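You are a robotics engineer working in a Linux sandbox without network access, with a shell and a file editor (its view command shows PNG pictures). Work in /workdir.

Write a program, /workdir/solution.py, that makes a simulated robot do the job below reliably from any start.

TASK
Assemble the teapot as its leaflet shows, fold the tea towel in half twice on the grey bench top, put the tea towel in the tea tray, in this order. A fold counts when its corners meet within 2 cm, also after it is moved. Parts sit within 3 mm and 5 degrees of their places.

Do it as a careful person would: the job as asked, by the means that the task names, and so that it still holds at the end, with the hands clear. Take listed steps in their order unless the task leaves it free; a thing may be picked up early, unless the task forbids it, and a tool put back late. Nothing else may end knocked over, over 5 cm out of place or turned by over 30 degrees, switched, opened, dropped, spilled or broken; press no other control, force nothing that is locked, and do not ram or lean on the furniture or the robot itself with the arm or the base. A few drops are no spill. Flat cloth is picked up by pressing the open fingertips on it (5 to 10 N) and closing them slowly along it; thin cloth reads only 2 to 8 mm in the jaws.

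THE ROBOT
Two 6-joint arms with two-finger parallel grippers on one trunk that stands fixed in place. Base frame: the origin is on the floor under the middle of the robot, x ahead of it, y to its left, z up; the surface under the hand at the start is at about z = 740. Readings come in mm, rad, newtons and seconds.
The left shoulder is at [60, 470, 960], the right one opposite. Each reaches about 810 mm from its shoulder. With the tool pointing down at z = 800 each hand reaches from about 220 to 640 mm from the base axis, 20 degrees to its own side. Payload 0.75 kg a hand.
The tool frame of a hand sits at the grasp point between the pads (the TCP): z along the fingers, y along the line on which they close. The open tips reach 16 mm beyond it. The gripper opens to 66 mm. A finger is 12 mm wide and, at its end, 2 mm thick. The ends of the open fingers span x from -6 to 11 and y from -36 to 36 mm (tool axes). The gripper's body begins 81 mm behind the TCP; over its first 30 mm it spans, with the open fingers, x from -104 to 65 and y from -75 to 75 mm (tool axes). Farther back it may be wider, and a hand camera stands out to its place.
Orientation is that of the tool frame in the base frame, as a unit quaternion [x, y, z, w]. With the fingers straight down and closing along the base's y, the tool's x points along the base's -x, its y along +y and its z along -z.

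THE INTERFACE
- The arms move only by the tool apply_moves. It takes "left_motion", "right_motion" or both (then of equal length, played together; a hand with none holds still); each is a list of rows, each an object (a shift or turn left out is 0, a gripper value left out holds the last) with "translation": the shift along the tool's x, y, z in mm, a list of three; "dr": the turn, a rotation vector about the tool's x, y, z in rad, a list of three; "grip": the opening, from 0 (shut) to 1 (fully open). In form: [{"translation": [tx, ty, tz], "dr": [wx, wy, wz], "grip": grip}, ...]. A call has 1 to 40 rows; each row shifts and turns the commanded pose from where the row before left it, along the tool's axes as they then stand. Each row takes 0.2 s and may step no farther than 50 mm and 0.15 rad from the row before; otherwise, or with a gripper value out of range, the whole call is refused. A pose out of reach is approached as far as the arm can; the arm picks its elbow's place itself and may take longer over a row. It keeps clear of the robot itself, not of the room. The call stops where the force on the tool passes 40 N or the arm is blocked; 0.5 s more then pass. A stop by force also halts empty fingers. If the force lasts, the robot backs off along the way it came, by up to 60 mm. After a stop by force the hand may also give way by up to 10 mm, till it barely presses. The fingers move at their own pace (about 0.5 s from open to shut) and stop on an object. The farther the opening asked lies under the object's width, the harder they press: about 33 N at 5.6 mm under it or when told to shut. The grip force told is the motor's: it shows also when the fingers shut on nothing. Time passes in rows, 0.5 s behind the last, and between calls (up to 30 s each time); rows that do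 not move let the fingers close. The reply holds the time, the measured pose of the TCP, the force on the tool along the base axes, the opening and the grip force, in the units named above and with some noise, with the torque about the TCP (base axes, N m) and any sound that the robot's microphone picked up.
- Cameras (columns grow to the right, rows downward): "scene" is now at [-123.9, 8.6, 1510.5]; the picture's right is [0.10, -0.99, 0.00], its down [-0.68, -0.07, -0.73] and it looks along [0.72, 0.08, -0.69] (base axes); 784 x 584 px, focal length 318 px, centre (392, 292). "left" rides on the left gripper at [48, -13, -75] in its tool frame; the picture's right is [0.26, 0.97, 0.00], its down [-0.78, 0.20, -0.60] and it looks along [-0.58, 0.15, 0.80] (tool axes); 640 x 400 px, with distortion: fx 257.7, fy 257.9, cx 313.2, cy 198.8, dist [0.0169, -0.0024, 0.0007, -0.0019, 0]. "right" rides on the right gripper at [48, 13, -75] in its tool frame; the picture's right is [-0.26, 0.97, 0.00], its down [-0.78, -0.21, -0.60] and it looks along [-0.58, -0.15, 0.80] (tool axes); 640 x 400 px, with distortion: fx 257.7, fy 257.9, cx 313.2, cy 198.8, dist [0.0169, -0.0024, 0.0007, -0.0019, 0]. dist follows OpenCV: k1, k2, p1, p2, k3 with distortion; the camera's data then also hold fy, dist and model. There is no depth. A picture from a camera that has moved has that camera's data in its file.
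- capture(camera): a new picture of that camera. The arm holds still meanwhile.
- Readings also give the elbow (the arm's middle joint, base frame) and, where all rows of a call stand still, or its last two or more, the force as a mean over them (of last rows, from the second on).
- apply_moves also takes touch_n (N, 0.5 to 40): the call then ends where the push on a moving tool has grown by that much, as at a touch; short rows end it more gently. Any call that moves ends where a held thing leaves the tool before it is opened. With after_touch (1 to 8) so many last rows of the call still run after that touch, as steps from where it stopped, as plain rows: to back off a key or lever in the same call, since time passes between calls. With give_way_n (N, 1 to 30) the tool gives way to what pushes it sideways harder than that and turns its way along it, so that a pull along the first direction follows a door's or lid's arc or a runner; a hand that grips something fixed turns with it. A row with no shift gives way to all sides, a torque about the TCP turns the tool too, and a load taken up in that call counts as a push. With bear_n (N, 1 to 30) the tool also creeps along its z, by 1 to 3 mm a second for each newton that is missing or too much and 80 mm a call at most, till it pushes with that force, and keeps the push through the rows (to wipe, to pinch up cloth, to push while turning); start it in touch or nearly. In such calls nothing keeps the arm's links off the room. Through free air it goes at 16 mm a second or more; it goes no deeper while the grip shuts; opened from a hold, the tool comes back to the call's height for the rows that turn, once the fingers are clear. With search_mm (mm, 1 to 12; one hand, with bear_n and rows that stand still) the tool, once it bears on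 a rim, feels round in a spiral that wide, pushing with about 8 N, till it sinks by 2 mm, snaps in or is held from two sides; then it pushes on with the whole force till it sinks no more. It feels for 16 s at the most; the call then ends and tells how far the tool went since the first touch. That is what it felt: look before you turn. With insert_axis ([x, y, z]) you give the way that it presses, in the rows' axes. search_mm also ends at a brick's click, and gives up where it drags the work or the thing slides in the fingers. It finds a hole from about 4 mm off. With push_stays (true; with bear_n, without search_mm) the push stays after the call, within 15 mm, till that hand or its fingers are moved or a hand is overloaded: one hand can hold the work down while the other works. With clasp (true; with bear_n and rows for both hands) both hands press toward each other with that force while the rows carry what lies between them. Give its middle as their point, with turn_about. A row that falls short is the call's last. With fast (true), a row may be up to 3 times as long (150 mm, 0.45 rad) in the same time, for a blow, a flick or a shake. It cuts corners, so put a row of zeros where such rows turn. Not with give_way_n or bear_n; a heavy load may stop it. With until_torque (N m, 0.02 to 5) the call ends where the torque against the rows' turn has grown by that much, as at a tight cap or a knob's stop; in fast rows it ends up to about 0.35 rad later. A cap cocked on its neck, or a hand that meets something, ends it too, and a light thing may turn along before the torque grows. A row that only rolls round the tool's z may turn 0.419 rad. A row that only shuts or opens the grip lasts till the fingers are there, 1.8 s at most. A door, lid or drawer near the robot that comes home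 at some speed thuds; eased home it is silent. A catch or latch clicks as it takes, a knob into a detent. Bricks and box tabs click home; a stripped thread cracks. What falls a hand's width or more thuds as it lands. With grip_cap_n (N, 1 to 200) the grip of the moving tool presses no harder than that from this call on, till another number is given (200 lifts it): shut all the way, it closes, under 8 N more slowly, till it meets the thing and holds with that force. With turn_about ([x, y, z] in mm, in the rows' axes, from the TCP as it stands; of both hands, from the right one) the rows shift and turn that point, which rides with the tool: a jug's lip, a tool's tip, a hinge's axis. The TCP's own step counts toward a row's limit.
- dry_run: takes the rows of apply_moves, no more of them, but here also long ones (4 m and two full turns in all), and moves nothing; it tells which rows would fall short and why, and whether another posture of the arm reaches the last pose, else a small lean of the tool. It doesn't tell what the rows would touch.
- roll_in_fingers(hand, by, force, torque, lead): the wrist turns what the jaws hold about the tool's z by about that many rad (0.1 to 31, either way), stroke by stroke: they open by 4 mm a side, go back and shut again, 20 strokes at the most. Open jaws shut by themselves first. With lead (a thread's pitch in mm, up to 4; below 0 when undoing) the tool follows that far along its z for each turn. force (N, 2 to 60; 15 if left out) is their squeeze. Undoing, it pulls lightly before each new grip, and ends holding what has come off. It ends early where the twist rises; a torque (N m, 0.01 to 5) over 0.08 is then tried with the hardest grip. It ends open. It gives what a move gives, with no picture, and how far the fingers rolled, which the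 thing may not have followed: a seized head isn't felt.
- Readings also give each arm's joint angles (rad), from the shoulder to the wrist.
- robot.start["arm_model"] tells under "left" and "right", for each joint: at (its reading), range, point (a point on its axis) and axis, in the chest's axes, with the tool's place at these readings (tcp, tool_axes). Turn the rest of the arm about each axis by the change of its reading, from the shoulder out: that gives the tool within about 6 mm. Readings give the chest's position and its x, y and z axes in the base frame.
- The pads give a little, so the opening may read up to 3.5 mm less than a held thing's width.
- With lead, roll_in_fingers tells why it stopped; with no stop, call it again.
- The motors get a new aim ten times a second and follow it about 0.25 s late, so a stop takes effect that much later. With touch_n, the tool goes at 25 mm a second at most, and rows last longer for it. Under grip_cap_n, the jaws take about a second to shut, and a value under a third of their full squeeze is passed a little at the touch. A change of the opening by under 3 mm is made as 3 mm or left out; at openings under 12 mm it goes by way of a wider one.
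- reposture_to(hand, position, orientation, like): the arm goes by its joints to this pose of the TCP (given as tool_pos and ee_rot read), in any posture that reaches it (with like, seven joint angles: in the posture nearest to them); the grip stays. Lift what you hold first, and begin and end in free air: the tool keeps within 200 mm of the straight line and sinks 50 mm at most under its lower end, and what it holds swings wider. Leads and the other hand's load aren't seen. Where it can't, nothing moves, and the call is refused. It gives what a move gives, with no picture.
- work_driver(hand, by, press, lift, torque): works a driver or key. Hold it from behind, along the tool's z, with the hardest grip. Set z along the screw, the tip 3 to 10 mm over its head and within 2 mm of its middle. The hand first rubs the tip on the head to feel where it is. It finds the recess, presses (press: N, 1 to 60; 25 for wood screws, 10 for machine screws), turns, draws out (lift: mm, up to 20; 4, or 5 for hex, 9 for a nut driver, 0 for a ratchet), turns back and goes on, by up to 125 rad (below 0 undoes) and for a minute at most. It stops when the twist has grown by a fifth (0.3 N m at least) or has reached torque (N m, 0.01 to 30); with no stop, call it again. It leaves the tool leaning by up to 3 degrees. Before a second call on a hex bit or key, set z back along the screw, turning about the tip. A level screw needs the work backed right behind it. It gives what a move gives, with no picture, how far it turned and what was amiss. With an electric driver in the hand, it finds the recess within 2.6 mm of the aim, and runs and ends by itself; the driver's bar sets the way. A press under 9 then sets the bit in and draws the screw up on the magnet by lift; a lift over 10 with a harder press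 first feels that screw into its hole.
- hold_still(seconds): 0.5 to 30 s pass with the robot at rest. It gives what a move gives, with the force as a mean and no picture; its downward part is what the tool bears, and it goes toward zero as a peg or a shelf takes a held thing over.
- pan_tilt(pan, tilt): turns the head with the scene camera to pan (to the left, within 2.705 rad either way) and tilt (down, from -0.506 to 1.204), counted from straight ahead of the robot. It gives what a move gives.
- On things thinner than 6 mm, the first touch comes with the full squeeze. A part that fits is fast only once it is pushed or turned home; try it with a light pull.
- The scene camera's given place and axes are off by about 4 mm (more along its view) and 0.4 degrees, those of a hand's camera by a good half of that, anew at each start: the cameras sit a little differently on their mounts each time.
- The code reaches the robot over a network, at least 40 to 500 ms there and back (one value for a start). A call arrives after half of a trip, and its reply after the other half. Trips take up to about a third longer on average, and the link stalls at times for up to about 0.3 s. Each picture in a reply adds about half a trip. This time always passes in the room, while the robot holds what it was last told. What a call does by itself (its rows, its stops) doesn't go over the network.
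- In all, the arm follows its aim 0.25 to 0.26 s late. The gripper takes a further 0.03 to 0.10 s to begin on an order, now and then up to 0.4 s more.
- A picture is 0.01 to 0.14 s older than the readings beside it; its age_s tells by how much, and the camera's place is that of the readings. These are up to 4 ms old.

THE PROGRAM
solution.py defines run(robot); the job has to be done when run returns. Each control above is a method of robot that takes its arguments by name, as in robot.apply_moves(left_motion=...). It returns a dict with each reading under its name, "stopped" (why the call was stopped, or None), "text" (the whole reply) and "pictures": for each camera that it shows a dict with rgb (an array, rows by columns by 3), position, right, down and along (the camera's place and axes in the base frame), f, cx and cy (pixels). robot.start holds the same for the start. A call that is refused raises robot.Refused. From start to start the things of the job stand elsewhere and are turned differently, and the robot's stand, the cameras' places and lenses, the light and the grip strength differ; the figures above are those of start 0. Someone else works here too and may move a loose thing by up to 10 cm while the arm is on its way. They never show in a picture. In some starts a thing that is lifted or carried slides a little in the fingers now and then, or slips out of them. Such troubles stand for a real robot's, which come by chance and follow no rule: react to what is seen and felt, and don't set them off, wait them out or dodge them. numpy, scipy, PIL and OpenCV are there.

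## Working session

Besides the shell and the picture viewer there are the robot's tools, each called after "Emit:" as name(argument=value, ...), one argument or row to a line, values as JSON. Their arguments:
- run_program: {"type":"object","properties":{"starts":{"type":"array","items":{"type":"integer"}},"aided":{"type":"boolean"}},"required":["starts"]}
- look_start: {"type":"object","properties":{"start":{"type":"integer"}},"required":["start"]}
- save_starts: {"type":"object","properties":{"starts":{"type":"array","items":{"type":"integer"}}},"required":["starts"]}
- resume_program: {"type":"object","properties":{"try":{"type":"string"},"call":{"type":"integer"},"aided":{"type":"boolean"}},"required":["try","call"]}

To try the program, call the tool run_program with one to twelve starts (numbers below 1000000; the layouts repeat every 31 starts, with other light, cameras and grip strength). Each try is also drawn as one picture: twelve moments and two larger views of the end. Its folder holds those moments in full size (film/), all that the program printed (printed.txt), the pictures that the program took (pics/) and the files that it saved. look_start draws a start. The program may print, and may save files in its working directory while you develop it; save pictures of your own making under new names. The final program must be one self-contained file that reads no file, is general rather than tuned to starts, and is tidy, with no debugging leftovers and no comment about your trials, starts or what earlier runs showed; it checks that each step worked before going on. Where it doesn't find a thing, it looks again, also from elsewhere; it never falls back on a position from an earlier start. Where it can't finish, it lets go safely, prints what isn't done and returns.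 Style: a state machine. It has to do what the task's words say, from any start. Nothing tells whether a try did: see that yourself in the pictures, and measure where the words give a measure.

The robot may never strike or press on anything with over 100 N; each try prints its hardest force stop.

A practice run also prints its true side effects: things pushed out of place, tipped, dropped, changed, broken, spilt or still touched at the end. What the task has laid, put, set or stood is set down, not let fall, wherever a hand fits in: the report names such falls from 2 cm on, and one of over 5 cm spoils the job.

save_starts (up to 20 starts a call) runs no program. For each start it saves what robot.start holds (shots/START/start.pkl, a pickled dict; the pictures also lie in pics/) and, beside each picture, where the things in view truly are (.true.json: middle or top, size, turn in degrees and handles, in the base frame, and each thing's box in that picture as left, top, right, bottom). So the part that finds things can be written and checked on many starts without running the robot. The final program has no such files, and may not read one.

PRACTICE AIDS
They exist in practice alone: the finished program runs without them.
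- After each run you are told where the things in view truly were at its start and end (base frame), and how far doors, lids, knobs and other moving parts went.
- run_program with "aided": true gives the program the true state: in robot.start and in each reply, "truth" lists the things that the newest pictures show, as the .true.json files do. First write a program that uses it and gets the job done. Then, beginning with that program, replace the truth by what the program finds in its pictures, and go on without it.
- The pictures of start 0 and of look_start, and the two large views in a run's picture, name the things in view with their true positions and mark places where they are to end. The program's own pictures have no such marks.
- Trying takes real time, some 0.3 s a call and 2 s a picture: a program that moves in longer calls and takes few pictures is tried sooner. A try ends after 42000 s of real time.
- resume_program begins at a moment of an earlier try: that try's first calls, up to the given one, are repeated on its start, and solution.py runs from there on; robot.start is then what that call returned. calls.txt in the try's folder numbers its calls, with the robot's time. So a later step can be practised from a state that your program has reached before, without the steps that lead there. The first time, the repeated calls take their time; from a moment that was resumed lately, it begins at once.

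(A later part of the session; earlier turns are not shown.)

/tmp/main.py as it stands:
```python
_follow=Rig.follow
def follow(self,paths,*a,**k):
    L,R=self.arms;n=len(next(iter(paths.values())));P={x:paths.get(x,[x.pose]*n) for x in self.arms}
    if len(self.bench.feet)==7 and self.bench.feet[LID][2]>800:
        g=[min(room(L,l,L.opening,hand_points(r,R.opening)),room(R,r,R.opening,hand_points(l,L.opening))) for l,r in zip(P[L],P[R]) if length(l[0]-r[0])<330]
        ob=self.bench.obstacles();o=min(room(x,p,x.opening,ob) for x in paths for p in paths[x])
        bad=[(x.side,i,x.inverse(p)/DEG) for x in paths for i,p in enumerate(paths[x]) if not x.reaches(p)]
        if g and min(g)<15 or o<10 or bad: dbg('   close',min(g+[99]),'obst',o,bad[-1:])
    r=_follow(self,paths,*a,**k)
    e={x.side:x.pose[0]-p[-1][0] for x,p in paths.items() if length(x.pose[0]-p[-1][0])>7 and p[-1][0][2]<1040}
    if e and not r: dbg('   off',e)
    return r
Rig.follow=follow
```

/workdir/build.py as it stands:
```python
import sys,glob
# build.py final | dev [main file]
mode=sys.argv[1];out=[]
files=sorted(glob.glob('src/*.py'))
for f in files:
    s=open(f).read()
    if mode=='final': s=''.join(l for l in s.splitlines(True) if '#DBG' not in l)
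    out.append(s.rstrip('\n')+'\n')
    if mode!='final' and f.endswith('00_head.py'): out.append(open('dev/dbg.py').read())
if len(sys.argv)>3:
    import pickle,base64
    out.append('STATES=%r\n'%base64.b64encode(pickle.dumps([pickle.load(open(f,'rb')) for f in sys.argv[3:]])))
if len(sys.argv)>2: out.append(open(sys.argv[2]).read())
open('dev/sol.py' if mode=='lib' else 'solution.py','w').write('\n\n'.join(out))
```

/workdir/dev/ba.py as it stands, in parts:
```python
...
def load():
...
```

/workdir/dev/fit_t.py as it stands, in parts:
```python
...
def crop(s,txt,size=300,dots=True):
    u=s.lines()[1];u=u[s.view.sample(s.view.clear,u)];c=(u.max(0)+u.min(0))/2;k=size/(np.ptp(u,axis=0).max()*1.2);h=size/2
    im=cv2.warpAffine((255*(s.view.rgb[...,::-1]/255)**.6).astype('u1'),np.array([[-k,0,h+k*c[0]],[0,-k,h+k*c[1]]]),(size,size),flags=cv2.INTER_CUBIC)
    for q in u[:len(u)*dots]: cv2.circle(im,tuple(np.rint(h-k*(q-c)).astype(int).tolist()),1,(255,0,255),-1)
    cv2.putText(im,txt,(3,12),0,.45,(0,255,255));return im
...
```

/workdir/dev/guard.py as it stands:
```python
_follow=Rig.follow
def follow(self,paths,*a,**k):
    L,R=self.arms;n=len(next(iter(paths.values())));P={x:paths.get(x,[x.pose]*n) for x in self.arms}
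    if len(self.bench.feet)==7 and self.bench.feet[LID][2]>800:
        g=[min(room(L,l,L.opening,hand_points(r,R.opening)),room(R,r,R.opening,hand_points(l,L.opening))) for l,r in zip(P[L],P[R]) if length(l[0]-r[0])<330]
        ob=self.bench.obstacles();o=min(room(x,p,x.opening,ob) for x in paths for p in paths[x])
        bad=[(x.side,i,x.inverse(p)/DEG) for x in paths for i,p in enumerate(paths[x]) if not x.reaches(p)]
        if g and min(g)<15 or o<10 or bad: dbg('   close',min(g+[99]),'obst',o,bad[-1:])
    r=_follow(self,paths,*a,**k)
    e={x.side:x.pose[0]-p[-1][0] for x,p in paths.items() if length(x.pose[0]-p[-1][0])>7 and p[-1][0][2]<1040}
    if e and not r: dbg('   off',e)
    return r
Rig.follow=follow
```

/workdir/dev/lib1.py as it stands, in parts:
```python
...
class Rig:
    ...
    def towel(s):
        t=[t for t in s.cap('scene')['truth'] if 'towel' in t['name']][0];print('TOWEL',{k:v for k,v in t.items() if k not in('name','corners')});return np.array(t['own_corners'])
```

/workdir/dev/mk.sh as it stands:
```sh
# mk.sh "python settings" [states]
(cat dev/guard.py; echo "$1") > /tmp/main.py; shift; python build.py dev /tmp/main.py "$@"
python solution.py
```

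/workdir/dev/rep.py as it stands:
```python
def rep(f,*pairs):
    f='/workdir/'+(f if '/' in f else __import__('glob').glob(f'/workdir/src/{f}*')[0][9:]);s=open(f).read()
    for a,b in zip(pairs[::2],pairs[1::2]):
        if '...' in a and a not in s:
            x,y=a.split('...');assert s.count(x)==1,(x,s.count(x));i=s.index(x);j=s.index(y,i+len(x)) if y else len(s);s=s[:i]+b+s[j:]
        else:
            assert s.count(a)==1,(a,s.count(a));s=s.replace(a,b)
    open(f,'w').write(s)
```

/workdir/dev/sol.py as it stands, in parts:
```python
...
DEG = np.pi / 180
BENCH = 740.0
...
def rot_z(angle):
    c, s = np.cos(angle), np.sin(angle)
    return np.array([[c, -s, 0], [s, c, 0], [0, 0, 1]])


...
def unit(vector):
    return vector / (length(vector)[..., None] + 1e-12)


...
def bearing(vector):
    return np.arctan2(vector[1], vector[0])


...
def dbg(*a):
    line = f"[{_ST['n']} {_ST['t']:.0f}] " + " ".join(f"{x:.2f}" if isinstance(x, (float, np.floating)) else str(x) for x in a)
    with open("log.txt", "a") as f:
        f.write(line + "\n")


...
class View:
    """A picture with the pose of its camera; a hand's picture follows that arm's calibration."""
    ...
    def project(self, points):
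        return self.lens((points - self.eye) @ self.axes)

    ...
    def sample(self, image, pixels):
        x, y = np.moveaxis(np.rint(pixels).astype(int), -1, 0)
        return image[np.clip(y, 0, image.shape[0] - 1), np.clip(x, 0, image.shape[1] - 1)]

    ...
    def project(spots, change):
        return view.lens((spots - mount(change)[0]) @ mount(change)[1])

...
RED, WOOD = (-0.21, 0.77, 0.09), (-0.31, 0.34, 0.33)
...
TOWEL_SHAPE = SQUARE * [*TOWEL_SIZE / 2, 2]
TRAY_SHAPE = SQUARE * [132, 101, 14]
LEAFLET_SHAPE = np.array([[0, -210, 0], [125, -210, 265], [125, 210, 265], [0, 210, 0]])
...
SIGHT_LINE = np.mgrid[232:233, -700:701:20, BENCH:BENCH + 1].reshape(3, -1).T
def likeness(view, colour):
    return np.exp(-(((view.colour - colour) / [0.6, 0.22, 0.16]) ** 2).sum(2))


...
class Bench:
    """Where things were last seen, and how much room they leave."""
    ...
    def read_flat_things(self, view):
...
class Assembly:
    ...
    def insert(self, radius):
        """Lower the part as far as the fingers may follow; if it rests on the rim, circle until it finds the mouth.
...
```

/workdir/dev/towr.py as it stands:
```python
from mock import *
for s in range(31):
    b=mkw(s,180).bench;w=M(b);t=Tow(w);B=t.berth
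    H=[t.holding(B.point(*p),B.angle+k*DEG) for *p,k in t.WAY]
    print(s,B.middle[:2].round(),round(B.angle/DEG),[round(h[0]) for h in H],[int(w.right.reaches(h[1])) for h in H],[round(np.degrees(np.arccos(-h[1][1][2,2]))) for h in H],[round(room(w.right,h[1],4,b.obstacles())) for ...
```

```bash
cd /workdir && cat src/20_view.py src/70_worker.py; sed -n 120,200p src/50_bench.py; for r in runs/076*; do echo $r $(grep " tray " $r/log.txt | sed -n '2p' | cut -d']' -f2-); done
```

```text
# ---------------------------------------------------------------- pictures

# A finger's edges as the hand camera sees them, and its hull; y counts outward from its pad.
FINGER_EDGES = np.array([[[7.3, 0.0, 15.6], [1.3, -0.1, 15.5]],
                         [[-1.8, 0.2, 12.5], [-22.26, 5.91, -43.5]],
                         [[9.44, 2.83, 13.5], [15.83, 16.83, -18.5]]])
FINGER_HULLS = [np.array([[9.3, 0, 15.6], [-0.7, 0, 15.6], [9.3, 2.5, 15.6], [-28, 7, -58], [19, 24, -35],
                          [5, 34, -62]]),
                np.array([[19, 8, -31], [21, 23, -33], [17, 34, -35], [8, 44, -46], [-25, 60, -66], [-25, 20, -66]])]


def on_fingers(points, opening):
    """Points of one finger, placed on both in the tool frame."""
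    return [(points + [0, opening / 2, 0]) * [1, sign, 1] for sign in (1, -1)]


class View:
    """A picture with the pose of its camera; a hand's picture follows that arm's calibration."""

    def __init__(self, picture, arm=None, joints=None):
        self.rgb = picture["rgb"]
        self.focal = np.array([picture["f"], picture.get("fy", picture["f"])])
        self.centre = np.array([picture["cx"], picture["cy"]])
        self.distortion = np.array(picture.get("dist", np.zeros(5)), float)
        self.arm = arm
        hidden = np.pad(np.zeros(np.subtract(self.rgb.shape[:2], 2), np.uint8), 1, constant_values=1)
        if arm:
            self.joints = arm.joints if joints is None else joints
            self.follow_arm()
            for hull in FINGER_HULLS:
                for points in on_fingers(hull, arm.opening):
                    pixels = self.lens((points - arm.mount[0]) @ arm.mount[1]).astype(np.int32)
                    cv2.fillConvexPoly(hidden, cv2.convexHull(pixels), 1)
        else:
            axes = np.column_stack([picture[key] for key in ("right", "down", "along")])
            self.given = np.array(picture["position"], float), rot(rotvec(axes))
            self.correct(np.zeros(6))
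        self.clear = cv2.dilate(hidden, np.ones((9, 9))) == 0
        self.smooth = cv2.GaussianBlur(self.rgb.astype(np.float32) + 25, (0, 0), 0.7)
        self.tone = np.log(self.smooth)
        slope = cv2.Sobel(self.tone, -1, 1, 0) + 1j * cv2.Sobel(self.tone, -1, 0, 1)
        # The direction across the edges at each pixel, as a complex number with its angle doubled.
        self.grain = (slope ** 2).sum(2) / ((abs(slope) ** 2).sum(2) + 0.05)
        # Lightness, red over green and green over blue, each against the bare bench.
        self.colour = (self.tone - self.bench_tone()) @ np.float32([[1 / 3, 1, 0], [1 / 3, -1, 1], [1 / 3, 0, -1]])

    def follow_arm(self):
        point, axes = self.tool = self.arm.forward(self.joints + self.arm.offset)
        self.eye, self.axes = point + axes @ self.arm.mount[0], axes @ self.arm.mount[1]

    def correct(self, error):
        """Shift and turn the scene camera from its given pose, along its own axes."""
        point, axes = self.given
        self.error, self.eye, self.axes = error, point + axes @ error[:3], axes @ rot(error[3:])

    def lens(self, points):
        """Pixels of points given in the camera's frame."""
        k1, k2, p1, p2, _ = self.distortion
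        x, y = np.moveaxis(points[..., :2] / np.maximum(points[..., 2:], 1), -1, 0)
        r2 = np.minimum(x * x + y * y, 4)
        gain = 1 + k1 * r2 + k2 * r2 * r2 + np.clip(2 * p1 * y + 2 * p2 * x, -0.1, 0.1)
        return np.stack([x * gain + p2 * r2, y * gain + p1 * r2], -1) * self.focal + self.centre

    def project(self, points):
        return self.lens((points - self.eye) @ self.axes)

    def cast(self, pixel, z):
        """The point at height z that a pixel shows."""
        ideal = cv2.undistortPoints(((pixel - self.centre) / self.focal).reshape(1, 1, 2), np.eye(3), self.distortion)
        ray = self.axes @ np.append(ideal, 1)
        return self.eye + ray * (z - self.eye[2]) / min(ray[2], -0.05)

    def sample(self, image, pixels):
        x, y = np.moveaxis(np.rint(pixels).astype(int), -1, 0)
        return image[np.clip(y, 0, image.shape[0] - 1), np.clip(x, 0, image.shape[1] - 1)]

    def colour_at(self, grid):
        return cv2.remap(self.colour, self.project(grid).astype(np.float32), None, cv2.INTER_LINEAR)

    def shows(self, points):
        return self.sample(self.clear, self.project(points))

    def bench_tone(self):
        pixels = self.project(np.mgrid[260:880:10, -480:560:10, BENCH:BENCH + 1].reshape(3, -1).T)
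        tones = self.sample(self.tone, pixels[self.sample(self.clear, pixels)])
        grey = tones[abs(tones[:, 0] - tones[:, 1] - 0.05) < 0.2]
        return np.median(grey if len(grey) > 20 else self.tone[self.clear], axis=0)

    def nearest_edges(self, pixels, normals, reach):
        """How far along each normal the likeliest edge lies, and its weight from 0 to 1."""
        steps = np.arange(-reach - 1, reach + 1.01, 0.5)
        shades = 0
        for side in (-1, 0, 1):
            spots = (pixels + side * normals[:, ::-1] * [1, -1])[:, None] + normals[:, None] * steps[:, None]
            shades += cv2.remap(self.smooth, spots.astype(np.float32), None, cv2.INTER_CUBIC,
                                borderMode=cv2.BORDER_REPLICATE)
        slope = length((shades[:, 2:] - shades[:, :-2]) / shades.mean(1, keepdims=True))
        before, peak, after, steps = slope[:, :-2], slope[:, 1:-1], slope[:, 2:], steps[2:-2]
        merit = np.sqrt(peak) * ((peak >= before) & (peak > after)) * np.exp(-(steps / reach) ** 2)
        best = np.arange(len(pixels)), merit.argmax(1)
        fine = 0.25 * (after - before)[best] / ((2 * peak - before - after)[best] + 1e-9)
        return steps[best[1]] + np.clip(fine, -0.5, 0.5), np.minimum(peak[best] / 0.1, 1) * (merit[best] > 0)


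def normals_of(pixels, ahead):
    return unit((ahead - pixels)[:, ::-1] * [1, -1])


def calibrate_mount(arm, pictures):
    """Find where the camera sits on the hand from the fingers, which stay put in all its pictures."""
    view = View({**pictures[0], "rgb": np.mean([picture["rgb"] for picture in pictures], axis=0)}, arm)
    start, end = np.concatenate(on_fingers(FINGER_EDGES, arm.opening)).transpose(1, 0, 2)
    shares = np.linspace(0, 1, 14)[:, None, None]
    points, ahead = [(start + (end - start) * t).reshape(-1, 3) for t in (shares, shares + 0.01)]
    place, axes = arm.mount

    def mount(change):
        return place + 2 * change[:3], rot(0.25 * DEG * change[3:]) @ axes

    def project(spots, change):
        return view.lens((spots - mount(change)[0]) @ mount(change)[1])

    change = np.zeros(6)
    for reach in (22, 10, 4, 2):
        pixels = project(points, change)
        normals = normals_of(pixels, project(ahead, change))
        gaps, weights = view.nearest_edges(pixels, normals, reach)
        weights *= ((pixels > 3) & (pixels < np.array(view.rgb.shape[1::-1]) - 4)).all(1)
        change = least_squares(
            lambda c: np.append((((project(points, c) - pixels) * normals).sum(1) - gaps) * weights, 0.3 * c),
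            change, loss="soft_l1", f_scale=0.15 * reach).x
    dbg("mount", arm.side, change, np.median(abs(gaps)))  #DBG
    arm.mount = mount(change)
# ---------------------------------------------------------------- looking and getting about

class Worker(Rig):
    """The robot with its cameras and what it knows of the bench."""

    def __init__(self, robot):
        super().__init__(robot)
        self.bench = Bench()
        self.scene_error = np.zeros(6)
        self.first_scene = None

    def picture(self, camera):
        return self.robot.capture(camera=camera)["pictures"][camera]

    def hand_view(self, arm):
        return dbg_view(self.picture(arm.side), arm)  #DBG
        return View(self.picture(arm.side), arm)

    def overview(self, attempt=0):
        """The bench in the scene camera, with the hands out of the way and the head turned anew at each attempt."""
        self.park(*self.arms)
        self.robot.pan_tilt(pan=(0.05, 0.35, -0.15)[attempt % 3], tilt=0.88)
        view = View(self.picture("scene"))
        view.correct(self.scene_error)
        self.bench.read_flat_things(view)
        return view

    def travel(self, arm, goal, part=None, load=None, step=35.0):
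        others = [hand_points(other.pose, other.opening) for other in self.arms if other is not arm]
        self.follow({arm: route(arm, goal, np.concatenate([self.bench.obstacles(part), *others]), load, step)})

    def park(self, *arms):
        """Take the hands up, back toward their shoulders, and aside."""
        ways = {}
        for arm in arms:
            if not arm.parked:
                point = arm.pose[0]
                out = at_height(point - arm.shoulder, 0)
                high = at_height(arm.shoulder + unit(out) * min(length(out), 430), max(point[2], 1030))
                ways[arm] = [raised(arm.pose, np.clip(1000 - point[2], 0, 120)),
                             *((spot, arm.facing(spot)) for spot in (high, arm.rest))]
        if ways:
            self.together(*in_step(ways), step=40)

    def survey_pictures(self, arm, targets, swing):
        """Pictures of each target from two sides, with the joint angles at which they were taken."""
        shots = []
        for index, target in enumerate(targets):
            for side, best in ((1, 25), (-1, 50))[::(-1) ** index]:
                heading = bearing(target - arm.shoulder) + side * swing
                for slant in sorted(range(10, 70, 5), key=lambda slant: abs(slant - best - 1)):
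                    axes = tool_axes(heading, min(slant - 25, 25) * DEG)
                    eye = at_height(target, 1010) - direction(heading) * (1010 - target[2]) * np.tan(slant * DEG)
                    pose = eye - axes @ arm.mount[0], axes
                    ahead = (eye - arm.shoulder) @ direction(bearing(target - arm.shoulder))
                    if ahead > 160 and arm.reaches(pose) and room(arm, pose, MAX_OPENING, self.bench.obstacles()) > 40:
                        self.travel(arm, pose)
                        shots.append((self.picture(arm.side), arm.joints))
                        break
        self.park(arm)
        return shots

    def feel_bench(self, arm):
        """Touch down lightly at spots far apart; returns the joint angles and the height at each."""
        obstacles = self.bench.obstacles()
        poses = [tips_at(spot, arm.facing(spot)) for spot in self.bench.open_spots(60)]
        poses = [pose for pose in poses if arm.reaches(raised(pose, 60)) and arm.reaches(pose)
                 and room(arm, pose, MAX_OPENING, obstacles) > 20]
        touches, visited = [], [arm.shoulder * [1, 2, 1]]
        for _ in range(min(4, len(poses))):
            pose = max(poses, key=lambda pose: length(pose[0] - visited).min())
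            self.travel(arm, raised(pose, 30))
            self.move(arm, raised(pose, 5), step=5)
            self.press([arm], 8)
            dbg("touch", arm.side, tips_of(pose), tips_of(arm.pose) - tips_of(pose), arm.force)  #DBG
            touches.append((arm, arm.joints, tips_of(pose)[2]))
            visited.append(pose[0])
            self.move(arm, raised(pose, 30), step=10)
        self.park(arm)
        return touches

    def survey(self, attempt):
        """Find everything, and calibrate both arms on the parts."""
        self.grip(self.arms, MAX_OPENING)
        bench, scene = self.bench, self.overview(attempt)
        found = [scan(scene, part) for part in PARTS]
        missing = [s.part.name for s in found if s.merit < GOOD_MATCH]
        missing += [name for name in ("towel", "tray", "leaflet") if getattr(bench, name) is None]
        if missing:
            raise StepFailed("not found: " + ", ".join(missing))
        bench.feet = {s.part: s.foot for s in found}
        bench.handle = handle_bearing(scene, bench.feet[TEAPOT])
        views = []
        for arm in self.arms:
            targets = sorted(bench.feet.values(), key=lambda foot: length(foot - arm.shoulder))[:3 + attempt]
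            shots = self.survey_pictures(arm, targets, (35 - 20 * attempt) * DEG)
            if len(shots) < 3:
                raise StepFailed(f"too few places for the {arm.side} hand to look from")
            calibrate_mount(arm, [picture for picture, _ in shots])
            views += [View(picture, arm, joints) for picture, joints in shots]
        calibration = Calibration(self.arms, scene, found)
        calibration.add_views(views)
        for arm in self.arms:
            calibration.touches += self.feel_bench(arm)
        calibration.adjust()
        dbg("cal", [(a.offset / DEG, a.shoulder - a.given_shoulder, rotvec(a.stand) / DEG) for a in self.arms], np.array([tips_of(a.forward(q + a.offset))[2] - z for a, q, z in calibration.touches]))  #DBG
        bench.feet, self.scene_error, self.first_scene = calibration.feet, scene.error, scene
        bench.read_flat_things(scene)
        dbg("handle", bench.handle / DEG - 360, [(p.name, f[:2]) for p, f in bench.feet.items()])  #DBG


            raise StepFailed(f"the {part.name} is not to be seen")
        return self.on_top(view.cast(view.project(grid[spot[::-1]]), BENCH + 5))

    def on_top(self, point):
        """The point put on the bench, the flat towel or the tray's floor, whichever is there."""
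        on_tray, on_towel = (inset(outline, point) > 0 for outline in (self.tray, self.towel))
        return at_height(point, TRAY_FLOOR if on_tray else BENCH + CLOTH * on_towel)

    def open_spots(self, clearance, *without):
        """Points among the things, on the bare bench or well inside the flat towel, so far from each of them."""
        near = cKDTree(self.obstacles(*without)[:, :2])
        taken = np.array([*self.tray, *self.leaflet, *self.feet.values()])[:, 1]
        grid = np.mgrid[290:620:30, taken.min():taken.max():30, BENCH:BENCH + 1].reshape(3, -1).T
        return [self.on_top(spot) for spot in grid
                if abs(inset(self.towel, spot)) > 45 and inset(self.tray, spot) < 0
                and near.query(spot[:2])[0] > clearance]

    def footprints(self):
        """Points round everything that the towel has to keep away from."""
        circle = np.array([direction(angle) for angle in np.arange(0, 360, 10) * DEG])
        return np.concatenate([SIGHT_LINE, along_sides(self.tray, 15), self.tray, along_sides(self.leaflet, 20),
                               self.leaflet, self.feet[BASE] + (BASE.radius + 2) * circle])

    def obstacles(self, *without):
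        low, high = self.leaflet[[0, 3]], self.leaflet[[1, 2]]
        points = [DECK, along_sides(self.tray, 12) + 4 * UP]
        points += [along_sides(low + (high - low) * share, 15)[::2] for share in np.linspace(0, 1, 12)]
        points += [along_sides(self.leaflet, 15)]
        points += [foot + surface(part, self.handle) @ axes.T
                   for part, (foot, axes) in self.poses.items() if part not in without]
        return np.concatenate(points)


def hand_boxes(opening):
    return np.sort(np.concatenate([*on_fingers(FINGER_BOXES, opening), BODY_BOXES]), axis=1)


def hand_points(pose, opening):
    """Points all over the hand."""
    shares = np.mgrid[0:1:5j, 0:1:7j, 0:1:4j].reshape(3, -1).T
    return pose[0] + np.concatenate([low + (high - low) * shares for low, high in hand_boxes(opening)]) @ pose[1].T


def room(arm, pose, opening, obstacles):
    """The least distance from the hand and forearm to the obstacles."""
    points = (obstacles - pose[0]) @ pose[1]
    gaps = [length(points - np.clip(points, low, high)).min() for low, high in hand_boxes(opening)]
    elbow, wrist = arm.chain(arm.inverse(pose))[:2]
    shares = np.clip((obstacles - elbow) @ (wrist - elbow) / FOREARM ** 2, 0, 1)
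    return min(*gaps, length(obstacles - elbow - shares[:, None] * (wrist - elbow)).min() - FOREARM_RADIUS)


def tool_axes(heading, lean, slant=0.0):
    """The fingers point down, leaning toward the heading and slanting to its right, and close across it."""
    return rot_z(heading) @ rot_y(-lean) @ TOOL_DOWN @ rot([slant, 0, 0])


def route(arm, goal, obstacles, load=None, step=30.0):
    """A path to the goal that rises only as far as needed. load: points of a held thing, in the tool frame."""
    near = cKDTree(obstacles)

    def free(pose):
        return (room(arm, pose, arm.opening, obstacles) > 18
                and (load is None or near.query(pose[0] + load @ pose[1].T)[0].min() > 15))

    line = arm.line(goal, step)
    line = [arm.pose] + (arm.sweep(goal, len(line)) if any(map(arm.cramped, line)) else line)
    lifts = np.array([next((lift for lift in range(0, 300, 15) if free(raised(pose, lift))), 300) for pose in line])
    lifts = np.minimum(np.maximum.accumulate(lifts), np.maximum.accumulate(lifts[::-1])[::-1])
    lifts = np.max([lifts, np.append(lifts[1:], 0), np.append(0, lifts[:-1])], axis=0)
    path = line[:1]
    for pose in [*map(raised, line, lifts), goal]:
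        if len(path) == 1 or not all(map(np.allclose, pose, path[-1])):
            path += arm.line(pose, 1.4 * step, path[-1])
    return path[1:]
runs/076_start221 tray [ 331. -460.5 754. ] 86.80 0.51
runs/076_start236 tray [ 406. -397.5 754. ] 71.40 0.50
runs/076_start238 tray [ 391. -238.5 754. ] 104.55 0.72
runs/076_start240 tray [ 359.5 -393. 754. ] 88.25 0.60
runs/076_start250 tray [ 394. -297. 754.] 87.25 0.52
runs/076_start251 tray [ 332.5 -378. 754. ] 87.70 0.43
runs/076_start258 tray [ 346. -325.5 754. ] 89.60 0.55
runs/076_start259 tray [ 331. -147. 754.] 88.15 0.47
runs/076_start267 tray [ 407.5 -399. 754. ] 71.40 0.67
runs/076_start269 tray [ 389.5 -237. 754. ] 104.10 0.57
runs/076_start276 tray [ 329.5 -228. 754. ] 99.50 0.42
runs/076_start277 tray [ 346. -364.5 754. ] 83.65 0.54
```

```bash
cd /workdir && python - <<'EOF'
import sys;sys.path.insert(0,'dev')
from rep import rep
rep('50','''        contrast = (inner - outer).mean(1)
''','''        contrast = np.average(inner - outer, 1, weights=(places + rim @ turns)[..., 0] > SIGHT_LINE[0, 0])
''')
rep('85','''    WAY = ((55, -30, 30, 85), (55, 80, 30, 92), (25, 108, 30, 105),
           (-25, 104, 28, 125), (-64, 84, 22, 140), (-88, 62, 8, 148))
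''','''    WAY = ((60, -30, 30, 85), (68, 90, 30, 92), (38, 120, 30, 105),
           (-15, 114, 28, 127), (-56, 88, 22, 144), (-83, 60, 8, 153))
''')
EOF
python build.py lib; ls runs/076_start258/pics | head -5; cat runs/076_start258/pics/*scene*.json | head -c 600; head -30 dev/pv.py; ls dev
```

```text
000_left.json
000_left.png
000_right.json
000_right.png
000_scene.json
{"position": [-137.3, 1.5, 1491.0], "right": [0.022, -0.9998, 0.0], "down": [-0.8466, -0.0187, -0.5319], "along": [0.5318, 0.0117, -0.8468], "f": 398.4, "cx": 392.0, "cy": 292.0, "age_s": 0.019}{"position": [-129.6, 3.8, 1500.7], "right": [0.05, -0.9987, 0.0], "down": [-0.7686, -0.0385, -0.6386], "along": [0.6378, 0.0319, -0.7695], "f": 398.4, "cx": 392.0, "cy": 292.0, "age_s": 0.026}{"position": [-129.6, 3.8, 1500.7], "right": [0.05, -0.9987, 0.0], "down": [-0.7686, -0.0385, -0.6386], "along": [0.6378, 0.0319, -0.7695], "f": 398.4, "cx": 392.0, "cy": 292.0, "age_s": 0.018}{"position": [-129.6from sv import *
import os
GIVEN={'left':([48,-13,-75],[[0.26,0.97,0],[-0.78,0.20,-0.60],[-0.58,0.15,0.80]]),'right':([48,13,-75],[[-0.26,0.97,0],[-0.78,-0.21,-0.60],[-0.58,-0.15,0.80]])}
S0=pickle.load(open('/workdir/shots/0/start.pkl','rb'))
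for side in GIVEN:
    R=Rotation.from_quat(S0[side+'_ee_rot']).as_matrix();p=S0['pictures'][side]
    GIVEN[side]=(np.array(p['position'])-S0[side+'_tool_pos'])@R,R.T@rot(rotvec(np.column_stack([p[k] for k in('right','down','along')])))
def snap_view(f,opening):
    """View for a dbg snapshot file"""
    d=os.path.dirname(f);side=f.split('_')[-2];im=np.array(Image.open(f))[::-1,::-1];n=int(os.path.basename(f)[1:4])
    for g in sorted(glob.glob(d+f'/pics/*_{side}.png'))[::-1]:
        if np.array_equal(np.array(Image.open(g).convert('RGB')),im): break
    else: raise KeyError(f)
    j=json.load(open(g[:-3]+'json'));j['rgb']=np.ascontiguousarray(im)
    a=Arm(side);s=first_state(d)['arms'][side=='right'];vars(a).update(s)
    R=rot(rotvec(np.column_stack([j[k] for k in('right','down','along')])))@GIVEN[side][1].T;p=np.array(j['position'])-R@GIVEN[side][0]
    a.joints=a.angles(p-a.given_shoulder,R);a.opening=opening
    return View(j,a)
a2.py
asm.py
ba.pkl
ba.py
benches.pkl
benches.py
c1.py
c2.py
c3.py
c4.py
c5.py
c6.py
c7.py
c8.py
c9.py
cal_t.py
cal_u.py
cam.py
cl.py
cloth1.py
clr_t.py
col.py
crop.py
d1.py
dbg.py
errfit.py
ev.py
f1.py
f1s.py
fal.py
fing1.py
fing2.py
fit_t.py
guard.py
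h1.py
hand_t.py
hold_s.py
hold_t.py
hv.py
kin.py
kin2.py
kin3.py
kin4.py
last.sh
lay.py
lean_t.py
lf.py
lg.sh
lib0.py
lib1.py
lint.py
log.txt
m1.py
m2.py
m3.py
m4.py
m5.py
m6.py
m7.py
m8.py
m9.py
mark.py
mark_t.py
mk.sh
mock.py
mont.py
opt.py
ov.py
pinch_t.py
plan_2.py
plan_3.py
plan_a.py
plan_f.py
plan_t.py
plot.py
prof.py
pv.py
r190.py
rel_t.py
rep.py
sc.py
scan_t.py
scv.py
seat_t.py
see.py
sheet.py
sol.py
src_057
src_059
src_062
src_063
st.py
st2.py
stiff.py
survey0.py
sv.py
t.sh
t1.py
t2.py
tip.py
towr.py
trl.py
tw.py
tw2.py
tw3.py
under_t.py
vw.py
x1.py
x2.py
x3.py
x4.py
x5.py
x6.py
x7.py
zoom.py
```

```bash
cd /workdir && cat > dev/tray_t.py <<'EOF'
import sys,glob,json,re;from PIL import Image
import sol;from sol import *
sol.dbg=lambda *a:None
T={0:(435,-213),1:(362,-237),2:(397,-298),3:(339,-379),4:(334,-459),5:(373,-316),6:(354,-297),7:(382,-279),8:(371,-353),9:(384,-427),10:(322,-326),11:(335,-148),12:(375,-272),13:(391,-301),14:(421,-378),15:(341,-276),16:(334,-352),17:(390,-284),18:(369,-339),19:(410,-398),20:(380,-347),21:(391,-238),22:(403,-397),23:(362,-394),24:(401,-334),25:(373,-267),26:(354,-288),27:(420,-364),28:(334,-227),29:(349,-365),30:(389,-402)}
for d in sys.argv[1:]:
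    s=int(d.split('start')[1]);F=sorted(glob.glob(d+'/pics/*_scene.png'));out=[]
    for f in (F[1],F[-1]):
        j=json.load(open(f[:-3]+'json'));j['rgb']=np.array(Image.open(f).convert('RGB'));v=View(j);b=Bench();b.read_flat_things(v)
        out.append((b.tray.mean(0)[:2]-T[s%31]).round())
        if f==F[1]: out.append(b.towel.mean(0)[:2].round())
    print(d,s%31,*out,flush=True)
EOF
python dev/tray_t.py runs/076* runs/068* runs/063* runs/062*; python dev/towr.py | sed -n '4,5p;11,12p;17p'
```

```text
runs/076_start221 4 [ 3. -9.] [ 352. -105.] [ 3. -9.]
runs/076_start236 19 [-2.  2.] [439. -45.] [-2.  2.]
runs/076_start238 21 [-3.  1.] [394. 172.] [-3.  1.]
runs/076_start240 23 [-2.  3.] [352.  23.] [-2.  3.]
runs/076_start250 2 [ 3. -4.] [391.  45.] [ 3. -4.]
runs/076_start251 3 [-12.   1.] [392. -74.] [-65.   4.]
runs/076_start258 10 [-6. -2.] [355.  12.] [ 3. -6.]
runs/076_start259 11 [0. 1.] [390. 202.] [ 2. -0.]
runs/076_start267 19 [ 12. -10.] [445. -53.] [ 12. -10.]
runs/076_start269 21 [ 0. -2.] [403. 170.] [ 0. -2.]
runs/076_start276 28 [1. 5.] [406. 106.] [4. 5.]
runs/076_start277 29 [2. 0.] [380. -20.] [2. 0.]
runs/068_start217 0 [-0. -3.] [439. 152.] [-0. -3.]
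runs/068_start218 1 [-7.  2.] [378. 148.] [-7.  0.]
runs/068_start219 2 [-9. -2.] [374.  46.] [-9. -4.]
runs/068_start220 3 [-4. -0.] [404. -75.] [-3. -2.]
runs/068_start221 4 [ 3. -9.] [ 352. -105.] [ 3. -7.]
runs/068_start233 16 [ 0. -0.] [392. -16.] [ 0. -0.]
runs/068_start234 17 [-5. 10.] [430.  64.] [-5. 10.]
runs/068_start235 18 [-0. -9.] [349.   8.] [  1. -10.]
runs/068_start236 19 [-1.  4.] [438. -45.] [-2.  2.]
runs/068_start237 20 [-1. -1.] [406.   9.] [-1. -1.]
runs/068_start238 21 [-3.  1.] [394. 172.] [-3.  1.]
runs/068_start240 23 [-2.  3.] [352.  23.] [-1.  2.]
runs/063_start190 4 [-4. -3.] [ 348. -100.] [-4. -3.]
runs/063_start191 5 [-6. -0.] [403.  -9.] [ -6. -12.]
runs/063_start192 6 [1. 4.] [369.  75.] [1. 4.]
runs/063_start193 7 [-6.  0.] [454.  44.] [-6.  0.]
runs/063_start194 8 [2. 0.] [342.  -4.] [2. 0.]
runs/063_start195 9 [-6.  4.] [415. -63.] [-4.  1.]
runs/063_start196 10 [ 6. -2.] [370.   6.] [-12.  -2.]
runs/063_start197 11 [-8.  6.] [372. 212.] [ -8. -17.]
runs/063_start198 12 [4. 4.] [440.  60.] [4. 4.]
runs/063_start199 13 [-4. -4.] [390.  44.] [-3. -5.]
runs/063_start200 14 [12.  6.] [446. -40.] [12.  5.]
runs/063_start201 15 [-14.   4.] [370.  50.] [-14.   4.]
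runs/062_start112 19 [-16.   8.] [433. -36.] [-9.  4.]
runs/062_start117 24 [-6.  8.] [446.  48.] [-6.  8.]
runs/062_start118 25 [ 3. -8.] [446. 100.] [ 2. -8.]
runs/062_start119 26 [-2.  3.] [368. 116.] [-4.  2.]
runs/062_start120 27 [-4. -4.] [448. -69.] [-4. -5.]
runs/062_start121 28 [-6. -1.] [400. 102.] [-6. -1.]
runs/062_start122 29 [-3. 10.] [367. -18.] [-4. 10.]
runs/062_start123 30 [6. 8.] [362.  16.] [6. 6.]
runs/062_start124 0 [-6.  4.] [432. 160.] [-5.  4.]
runs/062_start125 1 [-13.   0.] [368. 158.] [-13.   0.]
runs/062_start126 2 [-10.   4.] [372.  45.] [-12.   2.]
runs/062_start135 11 [ 0. -2.] [390. 201.] [ 0. -2.]
3 [ 339. -379.] 178 [62, 57, 66, 64, 54, 45] [1, 1, 1, 1, 1, 1] [5, 5, 5, 5, 5, 5] [43, 18, 21, 18, 11, 23]
4 [ 334. -459.] 177 [59, 53, 66, 64, 54, 45] [1, 1, 1, 1, 1, 1] [5, 5, 5, 5, 5, 5] [38, 18, 21, 18, 11, 23]
10 [ 322. -326.] 180 [52, 50, 66, 64, 54, 45] [1, 1, 1, 1, 1, 1] [5, 5, 5, 5, 5, 5] [26, 18, 21, 18, 11, 23]
11 [ 335. -148.] 178 [60, 55, 66, 64, 54, 45] [1, 1, 1, 1, 1, 1] [5, 5, 5, 5, 5, 5] [39, 18, 21, 18, 11, 23]
16 [ 334. -352.] 172 [60, 49, 66, 64, 54, 45] [1, 1, 1, 1, 1, 1] [5, 5, 5, 5, 5, 5] [40, 18, 21, 18, 11, 23]
```

```bash
cd /workdir && python - <<'EOF'
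import sys;sys.path.insert(0,'dev')
from rep import rep
rep('50','''def fit_rectangle(...def handle_bearing''','''def contrast(view, image, outlines, margin=4):
    """For each rectangle, how much higher the image is just inside than just outside its sides."""
    sides = np.roll(outlines, -1, -2) - outlines
    rim = outlines + np.multiply.outer(np.linspace(0.05, 0.95, 10), sides)
    inward = margin * unit(np.roll(sides, -1, -2))
    steps = view.sample(image, view.project(rim + inward)) - view.sample(image, view.project(rim - inward))
    return np.average(steps, (0, -1), weights=rim[..., 0] > SIGHT_LINE[0, 0])


def fit_rectangle(view, image, shape, nearest, most_turned):
    """The corners of the shape where it has the most contrast on the bench."""
    trials = np.mgrid[nearest:830:30, -720:721:30, -most_turned:most_turned + 1:10].reshape(3, -1).T
    for margin in (30, 12, 6, 4):
        outlines = np.array([shape @ rot_z(yaw * DEG).T + [x, y, BENCH] for x, y, yaw in trials])
        best = contrast(view, image, outlines, margin).argmax()
        trials = trials[best] + np.mgrid[-4:5, -4:5, -4:5].reshape(3, -1).T * [1, 1, 0.3] * margin / 4
    return outlines[best]


''','''        for name, *sought in (("towel"...    def find_stray''','''        for name, image, *sought in (("towel", cloth, TOWEL_SHAPE, 250, 85),
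                                     ("tray", likeness(view, WOOD), TRAY_SHAPE, 250, 85),
                                     ("leaflet", paper, LEAFLET_SHAPE, 550, 25)):
            found, known = fit_rectangle(view, image, *sought), getattr(self, name)
            dbg(name, found.mean(0), bearing(found[3] - found[0]) / DEG, contrast(view, image, found))  #DBG
            if contrast(view, image, found) > max(0.2, 0 if known is None else contrast(view, image, known)):
                setattr(self, name, found)

''')
rep('dev/tray_t.py',"v=View(j);b=Bench();","v=View(j);","out=[]\n","out=[];b=Bench()\n")
EOF
grep -n "contrast" src/*.py | grep -v "^src/50"; python build.py lib; python dev/tray_t.py runs/076* runs/063* runs/062*
```

```text
runs/076_start221 4 [ 3. -9.] [ 352. -105.] [ 3. -9.]
runs/076_start236 19 [-2.  2.] [439. -45.] [-2.  2.]
runs/076_start238 21 [-3.  1.] [394. 172.] [-3.  1.]
runs/076_start240 23 [-2.  3.] [352.  23.] [-2.  3.]
runs/076_start250 2 [ 3. -4.] [391.  45.] [ 3. -4.]
runs/076_start251 3 [-12.   1.] [392. -74.] [-12.   1.]
runs/076_start258 10 [-6. -2.] [355.  12.] [ 3. -6.]
runs/076_start259 11 [0. 1.] [390. 202.] [ 2. -0.]
runs/076_start267 19 [ 12. -10.] [445. -53.] [ 12. -10.]
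runs/076_start269 21 [ 0. -2.] [403. 170.] [ 0. -2.]
runs/076_start276 28 [1. 5.] [406. 106.] [4. 5.]
runs/076_start277 29 [2. 0.] [380. -20.] [2. 0.]
runs/063_start190 4 [-4. -3.] [ 348. -100.] [-4. -3.]
runs/063_start191 5 [-6. -0.] [403.  -9.] [ -6. -12.]
runs/063_start192 6 [1. 4.] [369.  75.] [1. 4.]
runs/063_start193 7 [-6.  0.] [454.  44.] [-6.  0.]
runs/063_start194 8 [2. 0.] [342.  -4.] [2. 0.]
runs/063_start195 9 [-6.  4.] [415. -63.] [-4.  1.]
runs/063_start196 10 [ 6. -2.] [370.   6.] [ 6. -2.]
runs/063_start197 11 [-8.  6.] [372. 212.] [ -8. -17.]
runs/063_start198 12 [4. 4.] [440.  60.] [4. 4.]
runs/063_start199 13 [-4. -4.] [390.  44.] [-3. -5.]
runs/063_start200 14 [12.  6.] [446. -40.] [12.  5.]
runs/063_start201 15 [-14.   4.] [370.  50.] [-14.   4.]
runs/062_start112 19 [-16.   8.] [433. -36.] [-9.  4.]
runs/062_start117 24 [-6.  8.] [446.  48.] [-6.  8.]
runs/062_start118 25 [ 3. -8.] [446. 100.] [ 3. -8.]
runs/062_start119 26 [-2.  3.] [368. 116.] [-4.  2.]
runs/062_start120 27 [-4. -4.] [448. -69.] [-4. -5.]
runs/062_start121 28 [-6. -1.] [400. 102.] [-6. -1.]
runs/062_start122 29 [-3. 10.] [367. -18.] [-3. 10.]
runs/062_start123 30 [6. 8.] [362.  16.] [6. 6.]
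runs/062_start124 0 [-6.  4.] [432. 160.] [-5.  4.]
runs/062_start125 1 [-13.   0.] [368. 158.] [-13.   0.]
runs/062_start126 2 [-10.   4.] [372.  45.] [-12.   2.]
runs/062_start135 11 [ 0. -2.] [390. 201.] [ 0. -2.]
```

```bash
cd /workdir && python - <<'EOF'
import glob,numpy as np
from PIL import Image
rows=[]
for d in ('runs/063_start191','runs/063_start197'):
    F=sorted(glob.glob(d+'/pics/*_scene.png'));print([f[-13:-10] for f in F])
    rows.append(np.hstack([np.array(Image.open(f).convert('RGB').crop((300,180,700,420))) for f in [F[1]]+F[-7:]]))
r=np.vstack([x for row in rows for x in np.hsplit(row,2)]);Image.fromarray(r).save('/tmp/m.png')
EOF
```

```text
['000', '005', '378', '406', '422', '438', '475', '488', '508', '510']
['000', '005', '273', '360', '384', '401', '416', '461', '474', '495', '497']
```

View /tmp/m.png

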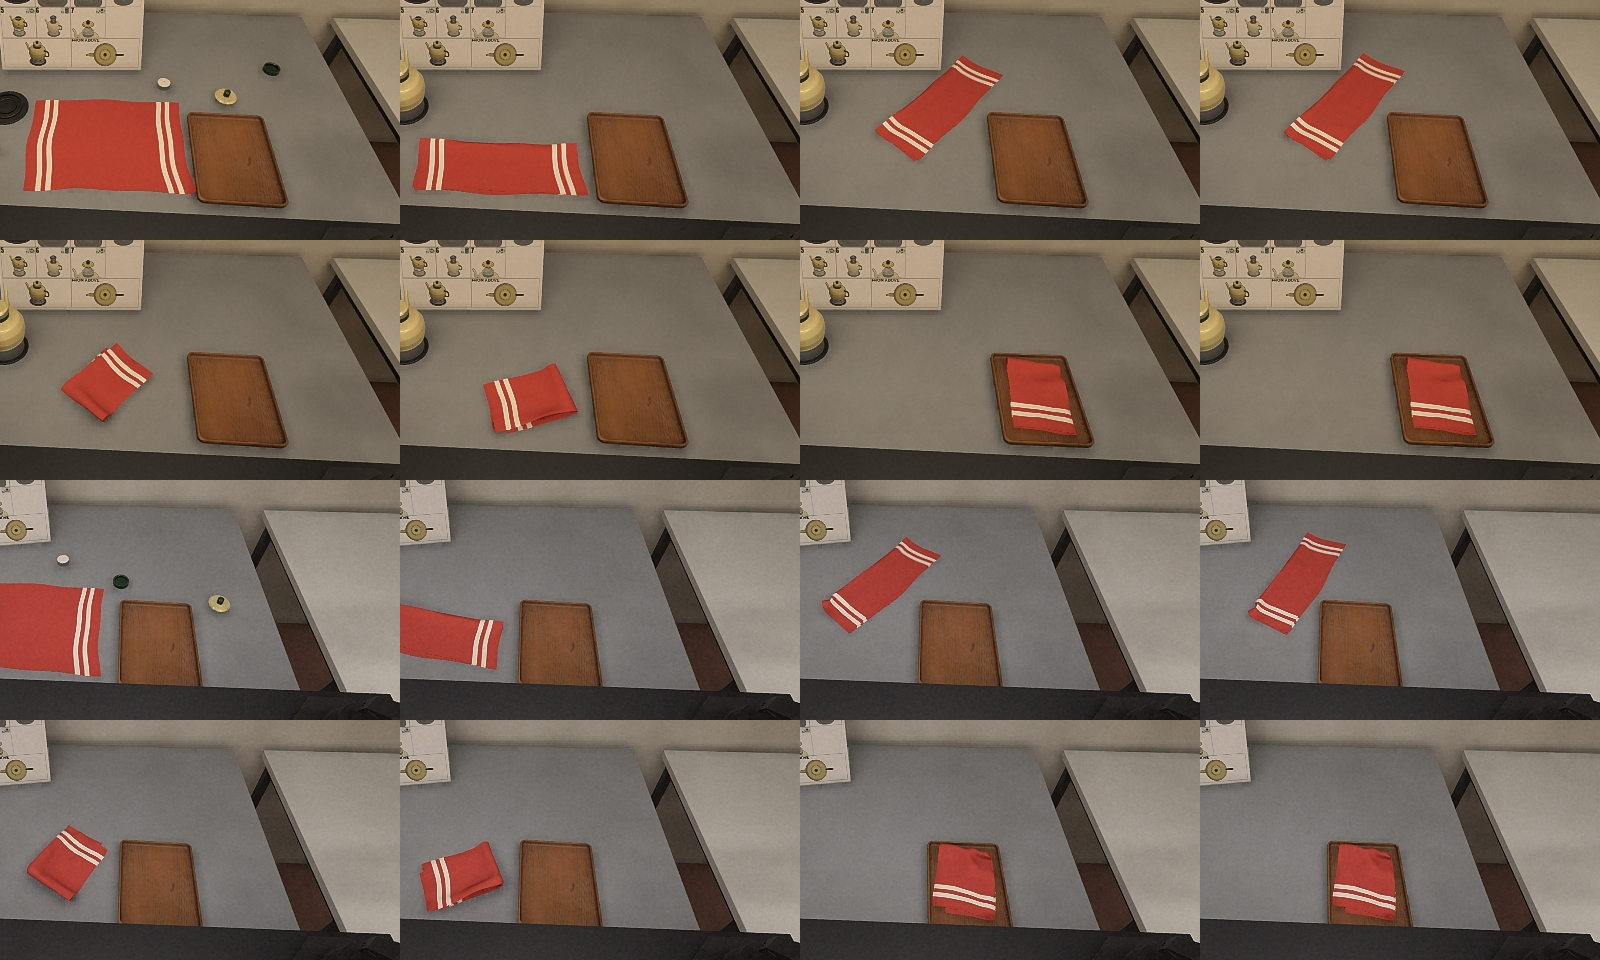

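```bash
cd /workdir && sh dev/mk.sh "" && cp -r src dev/src_077
```

```text
(no output)
```

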